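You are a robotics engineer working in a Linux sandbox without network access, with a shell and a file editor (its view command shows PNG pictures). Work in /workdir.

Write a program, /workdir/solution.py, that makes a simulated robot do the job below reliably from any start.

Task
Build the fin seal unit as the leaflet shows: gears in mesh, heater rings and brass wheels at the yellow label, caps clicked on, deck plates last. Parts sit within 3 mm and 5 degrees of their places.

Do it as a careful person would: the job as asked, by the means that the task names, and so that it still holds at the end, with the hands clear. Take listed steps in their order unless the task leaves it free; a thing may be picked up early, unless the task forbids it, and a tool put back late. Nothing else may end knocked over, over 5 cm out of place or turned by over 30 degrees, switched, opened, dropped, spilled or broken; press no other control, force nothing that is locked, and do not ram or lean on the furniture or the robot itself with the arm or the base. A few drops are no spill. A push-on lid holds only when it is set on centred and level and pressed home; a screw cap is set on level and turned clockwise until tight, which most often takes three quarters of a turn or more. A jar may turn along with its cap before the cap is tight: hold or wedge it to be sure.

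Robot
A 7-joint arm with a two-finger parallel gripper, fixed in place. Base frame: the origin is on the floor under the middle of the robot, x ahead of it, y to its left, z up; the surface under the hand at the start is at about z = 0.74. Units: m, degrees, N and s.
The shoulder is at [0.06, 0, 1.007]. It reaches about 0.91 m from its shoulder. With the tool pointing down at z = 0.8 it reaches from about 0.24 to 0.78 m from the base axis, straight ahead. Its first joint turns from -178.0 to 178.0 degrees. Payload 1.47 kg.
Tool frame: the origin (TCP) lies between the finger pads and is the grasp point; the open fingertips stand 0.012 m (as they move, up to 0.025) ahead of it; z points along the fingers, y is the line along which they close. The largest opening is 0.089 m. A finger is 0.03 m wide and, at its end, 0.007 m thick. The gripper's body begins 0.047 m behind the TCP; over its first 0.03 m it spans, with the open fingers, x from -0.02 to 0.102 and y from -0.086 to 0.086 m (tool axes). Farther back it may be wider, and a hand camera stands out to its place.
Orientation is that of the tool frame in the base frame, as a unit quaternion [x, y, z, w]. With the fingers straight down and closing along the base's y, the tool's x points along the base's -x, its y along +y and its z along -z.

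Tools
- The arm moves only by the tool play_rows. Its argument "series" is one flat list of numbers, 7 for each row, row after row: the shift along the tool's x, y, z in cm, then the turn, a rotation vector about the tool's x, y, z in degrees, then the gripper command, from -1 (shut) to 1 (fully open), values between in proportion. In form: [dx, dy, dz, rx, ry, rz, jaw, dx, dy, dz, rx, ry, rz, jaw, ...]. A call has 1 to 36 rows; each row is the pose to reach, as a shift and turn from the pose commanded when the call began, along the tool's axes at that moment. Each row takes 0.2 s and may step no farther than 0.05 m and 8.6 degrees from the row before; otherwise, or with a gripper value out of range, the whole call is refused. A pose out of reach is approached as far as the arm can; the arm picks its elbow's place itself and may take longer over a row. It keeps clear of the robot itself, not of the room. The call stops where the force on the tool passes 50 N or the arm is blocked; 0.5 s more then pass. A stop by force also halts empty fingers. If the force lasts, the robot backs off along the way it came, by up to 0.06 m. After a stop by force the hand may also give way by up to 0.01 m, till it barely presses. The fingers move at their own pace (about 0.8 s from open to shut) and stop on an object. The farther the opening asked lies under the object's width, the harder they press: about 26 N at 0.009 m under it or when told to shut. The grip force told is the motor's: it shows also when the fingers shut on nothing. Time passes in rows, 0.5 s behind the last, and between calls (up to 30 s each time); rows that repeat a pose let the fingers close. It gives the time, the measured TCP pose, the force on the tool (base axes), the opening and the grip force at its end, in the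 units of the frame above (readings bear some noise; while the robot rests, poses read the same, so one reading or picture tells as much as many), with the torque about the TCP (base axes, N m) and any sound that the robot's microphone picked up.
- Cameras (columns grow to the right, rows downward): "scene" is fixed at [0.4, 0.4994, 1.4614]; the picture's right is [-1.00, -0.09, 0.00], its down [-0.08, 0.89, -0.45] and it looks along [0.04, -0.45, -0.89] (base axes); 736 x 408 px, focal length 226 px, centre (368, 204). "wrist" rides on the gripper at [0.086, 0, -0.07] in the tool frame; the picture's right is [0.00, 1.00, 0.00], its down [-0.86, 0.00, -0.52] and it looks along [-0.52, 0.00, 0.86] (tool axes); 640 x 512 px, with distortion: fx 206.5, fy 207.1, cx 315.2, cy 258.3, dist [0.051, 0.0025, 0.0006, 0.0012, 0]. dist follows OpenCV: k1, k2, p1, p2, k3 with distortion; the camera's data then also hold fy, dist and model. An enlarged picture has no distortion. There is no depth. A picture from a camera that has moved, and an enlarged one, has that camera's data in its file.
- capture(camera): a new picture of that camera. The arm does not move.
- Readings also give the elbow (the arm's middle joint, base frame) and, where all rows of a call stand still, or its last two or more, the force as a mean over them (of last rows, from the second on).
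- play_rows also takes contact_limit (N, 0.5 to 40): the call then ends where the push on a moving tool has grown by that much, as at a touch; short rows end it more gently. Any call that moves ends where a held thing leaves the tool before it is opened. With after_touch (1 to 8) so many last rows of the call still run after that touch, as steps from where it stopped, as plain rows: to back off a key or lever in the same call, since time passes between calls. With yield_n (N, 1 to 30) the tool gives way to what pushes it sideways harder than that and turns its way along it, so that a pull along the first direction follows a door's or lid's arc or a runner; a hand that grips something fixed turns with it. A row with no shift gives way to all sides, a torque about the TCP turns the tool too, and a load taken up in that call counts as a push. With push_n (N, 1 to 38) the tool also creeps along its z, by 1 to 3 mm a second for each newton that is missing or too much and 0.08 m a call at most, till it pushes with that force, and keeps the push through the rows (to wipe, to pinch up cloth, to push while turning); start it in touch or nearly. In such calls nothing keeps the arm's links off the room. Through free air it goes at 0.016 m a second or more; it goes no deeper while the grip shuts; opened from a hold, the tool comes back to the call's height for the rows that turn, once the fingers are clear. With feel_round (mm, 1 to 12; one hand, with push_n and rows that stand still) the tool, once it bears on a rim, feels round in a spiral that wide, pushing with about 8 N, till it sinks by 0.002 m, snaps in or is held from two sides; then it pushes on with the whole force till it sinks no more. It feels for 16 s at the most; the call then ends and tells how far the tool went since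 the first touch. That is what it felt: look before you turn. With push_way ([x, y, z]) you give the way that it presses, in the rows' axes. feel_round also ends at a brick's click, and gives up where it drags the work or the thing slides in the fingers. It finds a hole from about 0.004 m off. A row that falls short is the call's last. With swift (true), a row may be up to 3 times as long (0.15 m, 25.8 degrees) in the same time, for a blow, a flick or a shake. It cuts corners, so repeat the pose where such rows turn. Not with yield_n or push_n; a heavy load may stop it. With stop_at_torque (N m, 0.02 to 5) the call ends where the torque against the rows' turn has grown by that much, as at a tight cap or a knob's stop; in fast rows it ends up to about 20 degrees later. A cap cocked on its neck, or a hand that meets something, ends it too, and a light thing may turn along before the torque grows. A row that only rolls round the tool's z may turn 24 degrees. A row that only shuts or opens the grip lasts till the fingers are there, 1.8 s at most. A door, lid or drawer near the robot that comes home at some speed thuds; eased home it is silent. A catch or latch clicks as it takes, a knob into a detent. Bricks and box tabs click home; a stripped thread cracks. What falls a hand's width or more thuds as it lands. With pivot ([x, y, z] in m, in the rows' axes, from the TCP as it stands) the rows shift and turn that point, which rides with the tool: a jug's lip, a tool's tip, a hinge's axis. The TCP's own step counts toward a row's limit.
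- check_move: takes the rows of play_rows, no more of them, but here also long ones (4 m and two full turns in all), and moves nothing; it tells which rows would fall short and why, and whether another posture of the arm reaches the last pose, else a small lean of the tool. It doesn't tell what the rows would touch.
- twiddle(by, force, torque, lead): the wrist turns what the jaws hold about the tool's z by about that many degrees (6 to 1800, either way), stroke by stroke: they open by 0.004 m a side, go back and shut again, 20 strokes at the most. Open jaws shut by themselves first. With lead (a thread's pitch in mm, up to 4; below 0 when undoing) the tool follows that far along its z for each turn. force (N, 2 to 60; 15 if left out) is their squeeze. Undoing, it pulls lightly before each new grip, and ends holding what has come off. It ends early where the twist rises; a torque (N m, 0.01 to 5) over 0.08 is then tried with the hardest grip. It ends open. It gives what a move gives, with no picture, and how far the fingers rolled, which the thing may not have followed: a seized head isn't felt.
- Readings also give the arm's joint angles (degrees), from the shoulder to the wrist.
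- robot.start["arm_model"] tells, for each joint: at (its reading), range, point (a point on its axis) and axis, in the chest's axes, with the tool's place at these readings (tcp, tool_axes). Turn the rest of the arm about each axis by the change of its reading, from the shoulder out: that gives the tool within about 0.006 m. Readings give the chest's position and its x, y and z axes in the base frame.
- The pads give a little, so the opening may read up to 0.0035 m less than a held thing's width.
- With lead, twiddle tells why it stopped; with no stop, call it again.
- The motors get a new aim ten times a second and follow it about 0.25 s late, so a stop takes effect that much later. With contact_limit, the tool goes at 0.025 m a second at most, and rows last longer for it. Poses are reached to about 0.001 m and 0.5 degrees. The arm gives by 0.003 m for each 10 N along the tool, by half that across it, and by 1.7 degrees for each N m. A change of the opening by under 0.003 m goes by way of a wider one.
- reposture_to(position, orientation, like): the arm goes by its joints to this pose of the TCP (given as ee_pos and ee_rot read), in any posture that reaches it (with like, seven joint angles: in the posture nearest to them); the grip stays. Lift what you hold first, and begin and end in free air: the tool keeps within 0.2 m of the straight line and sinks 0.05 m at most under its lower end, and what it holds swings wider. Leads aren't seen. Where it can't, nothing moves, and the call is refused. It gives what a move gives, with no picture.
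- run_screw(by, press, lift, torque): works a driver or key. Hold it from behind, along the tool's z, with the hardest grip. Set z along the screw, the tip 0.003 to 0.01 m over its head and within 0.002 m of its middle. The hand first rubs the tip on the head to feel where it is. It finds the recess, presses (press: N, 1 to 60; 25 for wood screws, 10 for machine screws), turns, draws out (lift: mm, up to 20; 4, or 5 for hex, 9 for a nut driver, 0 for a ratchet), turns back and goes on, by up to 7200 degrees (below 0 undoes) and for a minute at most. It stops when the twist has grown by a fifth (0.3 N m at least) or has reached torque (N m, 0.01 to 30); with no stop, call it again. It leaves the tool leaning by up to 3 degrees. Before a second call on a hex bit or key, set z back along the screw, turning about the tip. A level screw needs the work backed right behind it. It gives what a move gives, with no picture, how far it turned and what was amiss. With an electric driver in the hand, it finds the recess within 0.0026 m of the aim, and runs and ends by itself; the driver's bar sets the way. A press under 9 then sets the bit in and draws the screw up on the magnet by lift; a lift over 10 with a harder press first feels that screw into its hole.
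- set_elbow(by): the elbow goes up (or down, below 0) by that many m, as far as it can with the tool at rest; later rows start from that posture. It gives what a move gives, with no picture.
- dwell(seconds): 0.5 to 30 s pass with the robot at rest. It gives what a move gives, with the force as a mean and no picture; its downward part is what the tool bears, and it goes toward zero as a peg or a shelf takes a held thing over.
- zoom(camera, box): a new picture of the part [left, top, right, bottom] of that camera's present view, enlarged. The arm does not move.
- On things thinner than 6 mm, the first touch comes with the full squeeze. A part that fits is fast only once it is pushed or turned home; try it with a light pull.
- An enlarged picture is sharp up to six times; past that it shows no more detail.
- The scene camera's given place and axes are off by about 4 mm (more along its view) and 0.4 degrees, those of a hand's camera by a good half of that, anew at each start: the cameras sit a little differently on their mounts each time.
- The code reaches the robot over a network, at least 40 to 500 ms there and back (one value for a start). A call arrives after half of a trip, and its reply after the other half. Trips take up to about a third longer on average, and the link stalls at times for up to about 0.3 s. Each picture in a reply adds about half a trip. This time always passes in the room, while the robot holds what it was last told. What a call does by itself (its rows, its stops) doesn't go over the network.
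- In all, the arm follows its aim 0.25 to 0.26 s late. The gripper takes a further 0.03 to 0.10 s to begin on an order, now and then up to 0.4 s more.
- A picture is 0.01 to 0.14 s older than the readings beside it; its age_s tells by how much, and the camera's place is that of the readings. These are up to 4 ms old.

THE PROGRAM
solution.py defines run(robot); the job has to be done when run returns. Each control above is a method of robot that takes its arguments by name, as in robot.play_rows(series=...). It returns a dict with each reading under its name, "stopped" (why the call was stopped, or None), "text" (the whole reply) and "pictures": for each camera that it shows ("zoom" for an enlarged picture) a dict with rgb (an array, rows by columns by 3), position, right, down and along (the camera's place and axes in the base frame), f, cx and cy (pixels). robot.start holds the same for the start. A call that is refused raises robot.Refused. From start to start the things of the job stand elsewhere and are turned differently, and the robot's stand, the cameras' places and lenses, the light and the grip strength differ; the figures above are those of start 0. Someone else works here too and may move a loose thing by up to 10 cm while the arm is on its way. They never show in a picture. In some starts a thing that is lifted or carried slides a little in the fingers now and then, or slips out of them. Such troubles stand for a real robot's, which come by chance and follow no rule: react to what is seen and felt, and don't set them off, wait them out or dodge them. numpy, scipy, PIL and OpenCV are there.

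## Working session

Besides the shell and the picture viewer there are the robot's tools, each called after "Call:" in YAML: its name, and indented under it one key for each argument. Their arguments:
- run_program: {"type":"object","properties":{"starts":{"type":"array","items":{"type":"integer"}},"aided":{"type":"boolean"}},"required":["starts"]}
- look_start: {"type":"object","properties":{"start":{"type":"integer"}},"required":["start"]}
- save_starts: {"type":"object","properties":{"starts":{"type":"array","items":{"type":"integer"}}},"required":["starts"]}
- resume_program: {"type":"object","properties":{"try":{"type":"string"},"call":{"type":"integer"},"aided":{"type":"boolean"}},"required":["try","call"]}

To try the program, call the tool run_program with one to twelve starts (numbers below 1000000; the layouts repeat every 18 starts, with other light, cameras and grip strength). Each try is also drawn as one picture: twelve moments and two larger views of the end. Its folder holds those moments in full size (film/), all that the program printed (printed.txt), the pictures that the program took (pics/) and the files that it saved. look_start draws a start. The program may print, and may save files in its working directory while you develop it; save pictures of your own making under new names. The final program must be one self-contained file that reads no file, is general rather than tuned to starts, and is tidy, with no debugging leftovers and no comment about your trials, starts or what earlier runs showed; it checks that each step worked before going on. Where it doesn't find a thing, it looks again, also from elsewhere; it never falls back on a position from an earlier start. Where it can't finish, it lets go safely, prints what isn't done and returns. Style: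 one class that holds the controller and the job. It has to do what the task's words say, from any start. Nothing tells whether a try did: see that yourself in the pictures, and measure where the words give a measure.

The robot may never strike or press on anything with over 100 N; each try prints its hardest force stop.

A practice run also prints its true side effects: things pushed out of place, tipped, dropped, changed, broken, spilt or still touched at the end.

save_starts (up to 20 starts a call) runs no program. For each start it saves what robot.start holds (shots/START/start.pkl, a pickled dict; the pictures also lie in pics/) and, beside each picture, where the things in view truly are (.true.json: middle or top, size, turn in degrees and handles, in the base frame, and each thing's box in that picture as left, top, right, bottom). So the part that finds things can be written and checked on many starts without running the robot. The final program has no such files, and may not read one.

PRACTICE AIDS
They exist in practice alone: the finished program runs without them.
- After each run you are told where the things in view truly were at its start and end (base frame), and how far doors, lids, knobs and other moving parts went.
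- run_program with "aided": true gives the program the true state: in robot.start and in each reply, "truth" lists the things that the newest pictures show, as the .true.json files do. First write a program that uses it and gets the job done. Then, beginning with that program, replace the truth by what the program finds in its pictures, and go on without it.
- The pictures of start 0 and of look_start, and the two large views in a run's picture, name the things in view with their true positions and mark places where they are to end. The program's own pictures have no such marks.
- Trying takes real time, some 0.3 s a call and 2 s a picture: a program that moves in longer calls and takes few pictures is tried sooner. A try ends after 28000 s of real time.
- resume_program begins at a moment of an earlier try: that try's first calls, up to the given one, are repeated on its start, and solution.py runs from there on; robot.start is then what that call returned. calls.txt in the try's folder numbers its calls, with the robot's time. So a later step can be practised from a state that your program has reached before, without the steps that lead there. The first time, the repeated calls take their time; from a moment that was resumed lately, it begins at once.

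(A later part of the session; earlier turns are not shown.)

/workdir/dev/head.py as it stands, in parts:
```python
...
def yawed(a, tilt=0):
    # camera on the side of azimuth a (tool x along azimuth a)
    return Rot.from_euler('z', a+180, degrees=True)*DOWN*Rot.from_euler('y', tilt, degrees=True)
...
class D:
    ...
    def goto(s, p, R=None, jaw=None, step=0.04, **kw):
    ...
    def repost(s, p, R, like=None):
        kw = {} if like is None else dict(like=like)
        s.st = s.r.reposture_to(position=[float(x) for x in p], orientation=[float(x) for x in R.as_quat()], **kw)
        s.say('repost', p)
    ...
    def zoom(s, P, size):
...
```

```bash
cd /workdir; cat runs/007_start1/printed.txt | cut -c1-160
```

```text
repost [0.55, -0.05, 1.0] | t 5.6 [0.5501, -0.05, 0.9996] [0.707, 0.708, 0.001, -0.002] F [0.1, -0.2, 0.2] M [-0.01, -0.01, 0.03] w 0.0889 0.1 [-17.1, 3.4, 11.5
[ 0.55 -0.05  1.  ] 0 err [0.2 0.  0. ] [ 0.32 -0.    0.  ] 6.9 [-17.1, 3.4, 11.4, 107.6, -0.4, 69.2, -95.6] None
[ 0.55 -0.05  1.  ] 0 err [0.2 0.  0. ] [ 0.32 -0.    0.  ] 7.7 [-17.1, 3.3, 11.4, 107.6, -0.4, 69.2, -95.6] None
[0.6 0.1 0.9] 0 err [ 0.2 -0.8  1.9] [-0.32  0.   -0.08] 9.2 [-4.8, 19.4, 17.1, 103.9, -6.9, 57.8, -74.7] None
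[0.6 0.1 0.9] 0 err [ 0.2 -0.5  1.5] [-0.16  0.   -0.16] 10.0 [-4.8, 19.4, 17.2, 104.0, -6.8, 57.6, -74.8] None
[0.6 0.1 0.9] 5 err [ 0.2 -0.5  1.6] [-0.16  0.   -0.16] 11.8 [-4.8, 19.4, 17.2, 104.0, -6.8, 57.6, -74.8] None
[0.6003 0.1    0.9   ] 0 err [-0.1 -0.5  1.6] [-0.16  0.   -0.16] 12.5 [-4.8, 19.4, 17.2, 104.0, -6.8, 57.6, -74.8] None
[0.6006 0.1    0.9   ] 0 err [-0.4 -0.4  0.3] [-0.16  0.   -0.16] 13.3 [-4.8, 19.4, 17.2, 104.1, -6.9, 57.5, -74.8] None
[0.6009 0.1    0.9   ] 0 err [-0.7 -0.4  0.5] [-0.16  0.   -0.16] 14.1 [-4.8, 19.4, 17.2, 104.1, -6.8, 57.5, -74.8] None
[0.6012 0.1    0.9   ] 0 err [-1.  -0.4  0.5] [-0.16  0.   -0.16] 14.8 [-4.8, 19.4, 17.2, 104.1, -6.8, 57.5, -74.8] None
[0.6012 0.1003 0.9   ] 0 err [-0.3 -0.1 -0.7] [-0.16  0.   -0.16] 15.6 [-4.7, 19.7, 17.1, 103.9, -6.9, 57.4, -74.7] None
[0.6012 0.1006 0.9   ] 0 err [-0.3 -0.4 -0.5] [-0.16  0.   -0.16] 16.4 [-4.7, 19.7, 17.2, 103.9, -6.9, 57.4, -74.7] None
[0.6012 0.1009 0.9   ] 0 err [-0.3 -0.7 -0.6] [-0.16  0.   -0.16] 17.1 [-4.7, 19.7, 17.2, 103.9, -6.9, 57.4, -74.7] None
[0.6012 0.1012 0.9   ] 0 err [ 0.   0.5 -0.6] [-0.16  0.   -0.16] 17.9 [-4.6, 19.8, 17.2, 103.8, -7.0, 57.5, -74.5] None
[0.6009 0.1012 0.9   ] 0 err [ 0.3  0.4 -0.6] [-0.16  0.   -0.16] 18.6 [-4.6, 19.8, 17.2, 103.8, -7.0, 57.5, -74.5] None
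[0.6006 0.1012 0.9   ] 0 err [-0.3 -0.1  0.5] [-0.16  0.   -0.16] 19.4 [-4.7, 19.5, 17.2, 104.0, -6.9, 57.5, -74.6] None
[0.6003 0.1012 0.9   ] 0 err [ 0.  -0.1  0.3] [-0.16  0.   -0.16] 20.1 [-4.7, 19.5, 17.2, 104.0, -6.9, 57.5, -74.6] None
[0.6    0.1012 0.9   ] 0 err [ 0.3 -0.1  0.4] [-0.16  0.   -0.16] 20.9 [-4.7, 19.5, 17.2, 104.0, -6.9, 57.5, -74.6] None
[0.6    0.1012 0.88  ] 0 err [-0.4  0.4 -0.7] [-0.16  0.   -0.16] 22.7 [-4.4, 21.0, 16.9, 105.6, -7.5, 54.6, -74.1] None
[0.6    0.1012 0.875 ] 0 err [-0.1  0.7 -0.2] [-0.16  0.   -0.16] 23.8 [-4.4, 21.3, 16.9, 105.9, -7.7, 53.9, -74.0] None
[0.6    0.1012 0.87  ] 0 err [-0.4  0.6 -0.2] [-0.16  0.   -0.16] 25.0 [-4.3, 21.7, 16.8, 106.2, -7.9, 53.2, -73.9] None
[0.6    0.1012 0.865 ] 0 err [-0.1 -0.1  0.4] [-0.16  0.   -0.16] 26.2 [-4.3, 22.1, 16.7, 106.4, -8.0, 52.6, -73.8] None
[0.6    0.1012 0.895 ] 0 err [ 0.  -0.1 -0.3] [-0.16  0.   -0.16] 26.9 [-4.6, 19.9, 17.2, 104.4, -7.1, 56.7, -74.5] None

[ 0.4 -0.3  0.9] 0 err [ 0.1 -1.1  0.5] [ 0.32  0.03 -0.18] 29.9 [-34.9, 1.8, -6.7, 126.4, 0.5, 52.1, -141.7] None
[ 0.4 -0.3  0.9] 0 err [ 0.5 -0.8  1.1] [ 0.16  0.01 -0.34] 30.6 [-34.8, 1.8, -6.7, 126.3, 0.3, 52.1, -141.5] None
[ 0.4 -0.3  0.9] 5 err [ 0.5 -0.7  1.1] [ 0.16  0.01 -0.34] 32.4 [-34.8, 1.8, -6.7, 126.3, 0.3, 52.1, -141.5] None
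[ 0.4003 -0.3     0.9   ] 0 err [ 0.1 -0.8  0.1] [ 0.16  0.01 -0.34] 33.1 [-34.8, 1.9, -6.7, 126.4, 0.4, 51.9, -141.5] None
[ 0.4006 -0.3     0.9   ] 0 err [-0.2 -0.8  0.2] [ 0.16  0.01 -0.34] 33.9 [-34.8, 1.8, -6.7, 126.4, 0.4, 51.9, -141.5] None
[ 0.4009 -0.3     0.9   ] 0 err [ 0.5 -0.2  0.3] [ 0.16  0.01 -0.18] 34.7 [-34.7, 1.9, -6.7, 126.3, 0.4, 52.0, -141.4] None
[ 0.4012 -0.3     0.9   ] 0 err [ 0.1 -0.3  0.2] [ 0.16  0.01 -0.34] 35.5 [-34.8, 1.9, -6.7, 126.3, 0.4, 51.9, -141.4] None
[ 0.4012 -0.2997  0.9   ] 0 err [ 0.6 -0.9  0.3] [ 0.16  0.01 -0.34] 36.3 [-34.7, 2.0, -6.7, 126.2, 0.4, 52.0, -141.4] None
[ 0.4012 -0.2994  0.9   ] 0 err [0.9 0.4 0.2] [ 0.16  0.01 -0.18] 37.1 [-34.6, 1.8, -6.6, 126.4, 0.3, 51.9, -141.2] None
[ 0.4012 -0.2991  0.9   ] 0 err [ 0.9 -0.   0.2] [ 0.16  0.01 -0.34] 37.9 [-34.7, 1.9, -6.6, 126.3, 0.4, 52.0, -141.2] None
[ 0.4012 -0.2988  0.9   ] 0 err [ 0.9 -0.3  0.2] [ 0.16  0.01 -0.34] 38.6 [-34.7, 1.9, -6.6, 126.4, 0.4, 52.0, -141.2] None
[ 0.4009 -0.2988  0.9   ] 0 err [-0.8  0.1  0.2] [ 0.16  0.01 -0.34] 39.4 [-34.7, 1.5, -6.7, 126.7, 0.3, 51.9, -141.3] None
[ 0.4006 -0.2988  0.9   ] 0 err [-0.3  0.1  0.2] [ 0.16  0.01 -0.34] 40.1 [-34.7, 1.6, -6.6, 126.7, 0.3, 51.9, -141.3] None
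[ 0.4003 -0.2988  0.9   ] 0 err [-0.   0.1  0.2] [ 0.16  0.01 -0.34] 40.9 [-34.7, 1.6, -6.6, 126.7, 0.3, 51.9, -141.3] None
[ 0.4    -0.2988  0.9   ] 0 err [-0.5 -0.7  0.3] [ 0.16  0.01 -0.34] 41.7 [-34.8, 1.5, -6.7, 126.8, 0.3, 51.9, -141.4] None
[ 0.4    -0.2988  0.88  ] 0 err [ 0.4 -0.3  0.7] [ 0.24  0.1  -0.34] 43.4 [-34.7, 3.4, -6.7, 128.1, 0.6, 48.7, -141.5] None
[ 0.4    -0.2988  0.875 ] 0 err [ 0.3 -0.3  0.7] [ 0.16  0.01 -0.34] 44.6 [-34.7, 3.9, -6.7, 128.4, 0.7, 47.9, -141.6] None
[ 0.4    -0.2988  0.87  ] 0 err [-0.1  0.1  0.2] [ 0.16  0.01 -0.34] 45.8 [-34.7, 4.4, -6.7, 128.9, 0.8, 47.0, -141.7] None
[ 0.4    -0.2988  0.865 ] 0 err [-0.1 -0.  -1. ] [ 0.24  0.1  -0.34] 46.9 [-34.7, 5.0, -6.7, 129.2, 0.9, 46.0, -141.7] None
[ 0.4    -0.2988  0.895 ] 0 err [-0.5  2.  -0.1] [ 0.16  0.01 -0.18] 47.7 [-34.4, 1.7, -6.8, 127.5, 0.3, 50.9, -141.2] None

[ 0.74 -0.05  0.9 ] 0 err [-0.9 -0.2  0.8] [-0.22  0.06 -0.13] 50.4 [-9.7, 48.9, 10.5, 56.4, -8.3, 75.3, -150.5] None
[ 0.74 -0.05  0.9 ] 0 err [-0.9 -0.2  0.5] [-0.11  0.03 -0.27] 51.2 [-9.8, 48.8, 10.5, 56.6, -8.3, 75.2, -150.5] None
[ 0.74 -0.05  0.9 ] 5 err [-1.  -0.2  0.6] [-0.11  0.03 -0.27] 53.0 [-9.8, 48.8, 10.5, 56.6, -8.3, 75.2, -150.5] None
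[ 0.7403 -0.05    0.9   ] 0 err [-0.5  0.3  1. ] [-0.11  0.03 -0.13] 53.7 [-9.7, 49.0, 10.5, 56.2, -8.3, 75.4, -150.5] None
[ 0.7406 -0.05    0.9   ] 0 err [ 0.  -0.3  0.9] [-0.11  0.03 -0.13] 54.5 [-9.6, 49.4, 10.5, 55.6, -8.3, 75.7, -150.6] None
[ 0.7409 -0.05    0.9   ] 0 err [-0.5 -0.3  0.9] [-0.11  0.03 -0.27] 55.2 [-9.7, 49.3, 10.5, 55.8, -8.3, 75.5, -150.5] None
[ 0.7412 -0.05    0.9   ] 0 err [-0.1  0.2  0.2] [-0.11  0.03 -0.13] 56.0 [-9.6, 49.6, 10.5, 55.3, -8.3, 75.7, -150.5] None
[ 0.7412 -0.0497  0.9   ] 0 err [ 0.  -0.2  0.5] [-0.11  0.03 -0.27] 56.8 [-9.6, 49.6, 10.5, 55.3, -8.3, 75.7, -150.5] None
[ 0.7412 -0.0494  0.9   ] 0 err [ 0.  -0.5  0.4] [-0.11  0.03 -0.27] 57.5 [-9.6, 49.6, 10.5, 55.3, -8.3, 75.7, -150.5] None
[ 0.7412 -0.0491  0.9   ] 0 err [ 0.  -0.8  0.4] [-0.11  0.03 -0.27] 58.3 [-9.6, 49.6, 10.5, 55.3, -8.3, 75.7, -150.5] None
[ 0.7412 -0.0488  0.9   ] 0 err [0.4 0.7 0.1] [-0.11  0.03 -0.13] 59.1 [-9.4, 49.7, 10.5, 55.3, -8.4, 75.7, -150.4] None
[ 0.7409 -0.0488  0.9   ] 0 err [ 0.6  0.6 -0.3] [-0.11  0.03 -0.13] 59.8 [-9.5, 49.7, 10.5, 55.4, -8.4, 75.6, -150.4] None
[ 0.7406 -0.0488  0.9   ] 0 err [-0.2  0.8  0.1] [-0.11  0.03 -0.27] 60.6 [-9.5, 49.2, 10.6, 56.1, -8.3, 75.3, -150.3] None
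[ 0.7403 -0.0488  0.9   ] 0 err [0.  0.8 0.1] [-0.11  0.03 -0.27] 61.3 [-9.5, 49.2, 10.6, 56.1, -8.3, 75.3, -150.3] None
[ 0.74   -0.0488  0.9   ] 0 err [0.3 0.8 0. ] [-0.11  0.03 -0.27] 62.1 [-9.5, 49.2, 10.6, 56.1, -8.3, 75.3, -150.3] None
[ 0.74   -0.0488  0.88  ] 0 err [-0.3 -0.4  0.3] [-0.11  0.03 -0.27] 63.9 [-9.9, 49.6, 10.6, 58.7, -8.5, 72.5, -150.2] None
[ 0.74   -0.0488  0.875 ] 0 err [-0.1 -0.2  0.4] [-0.11  0.03 -0.27] 65.0 [-9.9, 49.8, 10.6, 59.2, -8.6, 71.7, -150.2] None
[ 0.74   -0.0488  0.87  ] 0 err [ 0.  -0.1 -0.2] [-0.11  0.03 -0.13] 66.2 [-9.9, 50.0, 10.6, 59.7, -8.6, 71.0, -150.1] None
[ 0.74   -0.0488  0.865 ] 0 err [ 0.  -0.  -0.3] [-0.11  0.03 -0.13] 67.3 [-9.9, 50.2, 10.5, 60.1, -8.7, 70.4, -150.1] None
[ 0.74   -0.0488  0.895 ] 0 err [-1.5  0.3 -1.6] [-0.11  0.03 -0.27] 68.9 [-9.9, 48.9, 10.8, 57.8, -8.5, 74.1, -150.2] None

[ 0.74   -0.0488  0.895 ] 0 err [0.2 0.3 0.6] [-0.1  -0.06  0.26] 72.6 [-2.2, 48.8, -3.4, 57.0, 2.5, 74.2, -65.3] None
[0.6 0.3 0.9] 0 err [-1.4  0.6 -0.2] [ 0.17  0.19 -0.02] 75.7 [38.3, 32.4, -12.1, 84.2, 7.4, 64.2, 54.8] None
[0.6 0.3 0.9] 0 err [-1.1 -0.3  0. ] [0.17 0.19 0.09] 76.5 [38.2, 32.4, -12.1, 84.2, 7.4, 64.2, 54.6] None
[0.6 0.3 0.9] 5 err [-1.1 -0.3 -0.1] [0.17 0.19 0.09] 78.2 [38.2, 32.4, -12.1, 84.2, 7.4, 64.2, 54.6] None
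[0.6003 0.3    0.9   ] 0 err [-1.4 -0.3  0. ] [0.17 0.19 0.09] 79.0 [38.2, 32.4, -12.1, 84.2, 7.4, 64.2, 54.6] None
[0.6006 0.3    0.9   ] 0 err [-0.5 -0.1 -0.1] [0.17 0.19 0.09] 79.7 [38.1, 32.6, -12.1, 83.8, 7.4, 64.3, 54.5] None
[0.6009 0.3    0.9   ] 0 err [-0.6 -0.4 -0.2] [0.17 0.19 0.09] 80.5 [38.1, 32.7, -12.1, 83.8, 7.5, 64.4, 54.5] None
[0.6012 0.3    0.9   ] 0 err [-0.1  0.4  0. ] [0.17 0.19 0.09] 81.3 [38.0, 32.9, -12.1, 83.5, 7.5, 64.5, 54.5] None
[0.6012 0.3003 0.9   ] 0 err [-0.3  0.  -0.2] [0.17 0.19 0.09] 82.0 [38.1, 32.9, -12.1, 83.5, 7.5, 64.5, 54.5] None
[0.6012 0.3006 0.9   ] 0 err [-0.3 -0.2 -0.2] [0.17 0.19 0.09] 82.8 [38.1, 32.9, -12.1, 83.5, 7.5, 64.5, 54.5] None
[0.6012 0.3009 0.9   ] 0 err [-0.2 -0.6 -0.2] [0.17 0.19 0.09] 83.6 [38.1, 32.9, -12.1, 83.5, 7.5, 64.5, 54.5] None
[0.6012 0.3012 0.9   ] 0 err [0.3 0.6 0.1] [0.17 0.19 0.09] 84.3 [38.1, 33.1, -12.0, 83.1, 7.5, 64.6, 54.7] None
[0.6009 0.3012 0.9   ] 0 err [ 0.6  0.3 -0.1] [0.17 0.19 0.09] 85.1 [38.1, 33.1, -12.0, 83.2, 7.5, 64.6, 54.6] None
[0.6006 0.3012 0.9   ] 0 err [-0.7  0.6 -0.3] [0.17 0.19 0.09] 85.8 [38.2, 32.8, -12.0, 83.6, 7.4, 64.4, 54.7] None
[0.6003 0.3012 0.9   ] 0 err [-0.2  0.6 -0.1] [0.17 0.19 0.09] 86.6 [38.2, 32.8, -12.0, 83.5, 7.4, 64.4, 54.7] None
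[0.6    0.3012 0.9   ] 0 err [ 0.1  0.6 -0.2] [0.17 0.19 0.09] 87.4 [38.2, 32.8, -12.0, 83.5, 7.4, 64.4, 54.7] None
[0.6    0.3012 0.88  ] 0 err [-0.2  0.6 -0.4] [0.06 0.22 0.09] 89.1 [38.1, 34.0, -11.8, 85.1, 7.7, 61.8, 54.6] None
[0.6    0.3012 0.875 ] 0 err [-0.2 -0.2 -0.1] [0.17 0.19 0.09] 90.3 [38.1, 34.1, -11.7, 85.7, 7.8, 61.0, 54.5] None
[0.6    0.3012 0.87  ] 0 err [0.  0.1 0.1] [0.17 0.19 0.09] 91.4 [38.0, 34.5, -11.7, 85.9, 7.8, 60.5, 54.4] None
[0.6    0.3012 0.865 ] 0 err [0.2 0.6 0.1] [0.17 0.19 0.09] 92.6 [38.0, 34.8, -11.6, 86.2, 7.9, 59.8, 54.4] None
[0.6    0.3012 0.895 ] 0 err [ 1.  -0.  -0.2] [0.17 0.19 0.09] 93.5 [37.9, 33.1, -11.8, 83.9, 7.4, 63.7, 54.7] None
```

```bash
cd /workdir; cat dev/head.py > solution.py; cat >> solution.py <<'EOF'
def run(robot):
    d=D(robot)
    b=[t for t in robot.start['truth'] if t['name']=='fin seal base'][0]['centre']
    az=np.degrees(np.arctan2(b[1],b[0]-0.06))
    T=[robot.start['truth']]
    first=True
    for da in (-48,-24,0,24,48):
        a=az+da
        P=np.array([0.06+0.54*np.cos(np.radians(a)),0.54*np.sin(np.radians(a)),1.08])
        if first: d.repost(P,yawed(a+90),like=[a,0,0,100,0,80,-90]); first=False
        else: d.goto(P,yawed(a+90))
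        o=robot.zoom(camera='wrist',box=[125,10,475,290])
        T.append(o['truth'])
    json.dump(T,open('truth.json','w'))
EOF
```

```text
(no output)
```

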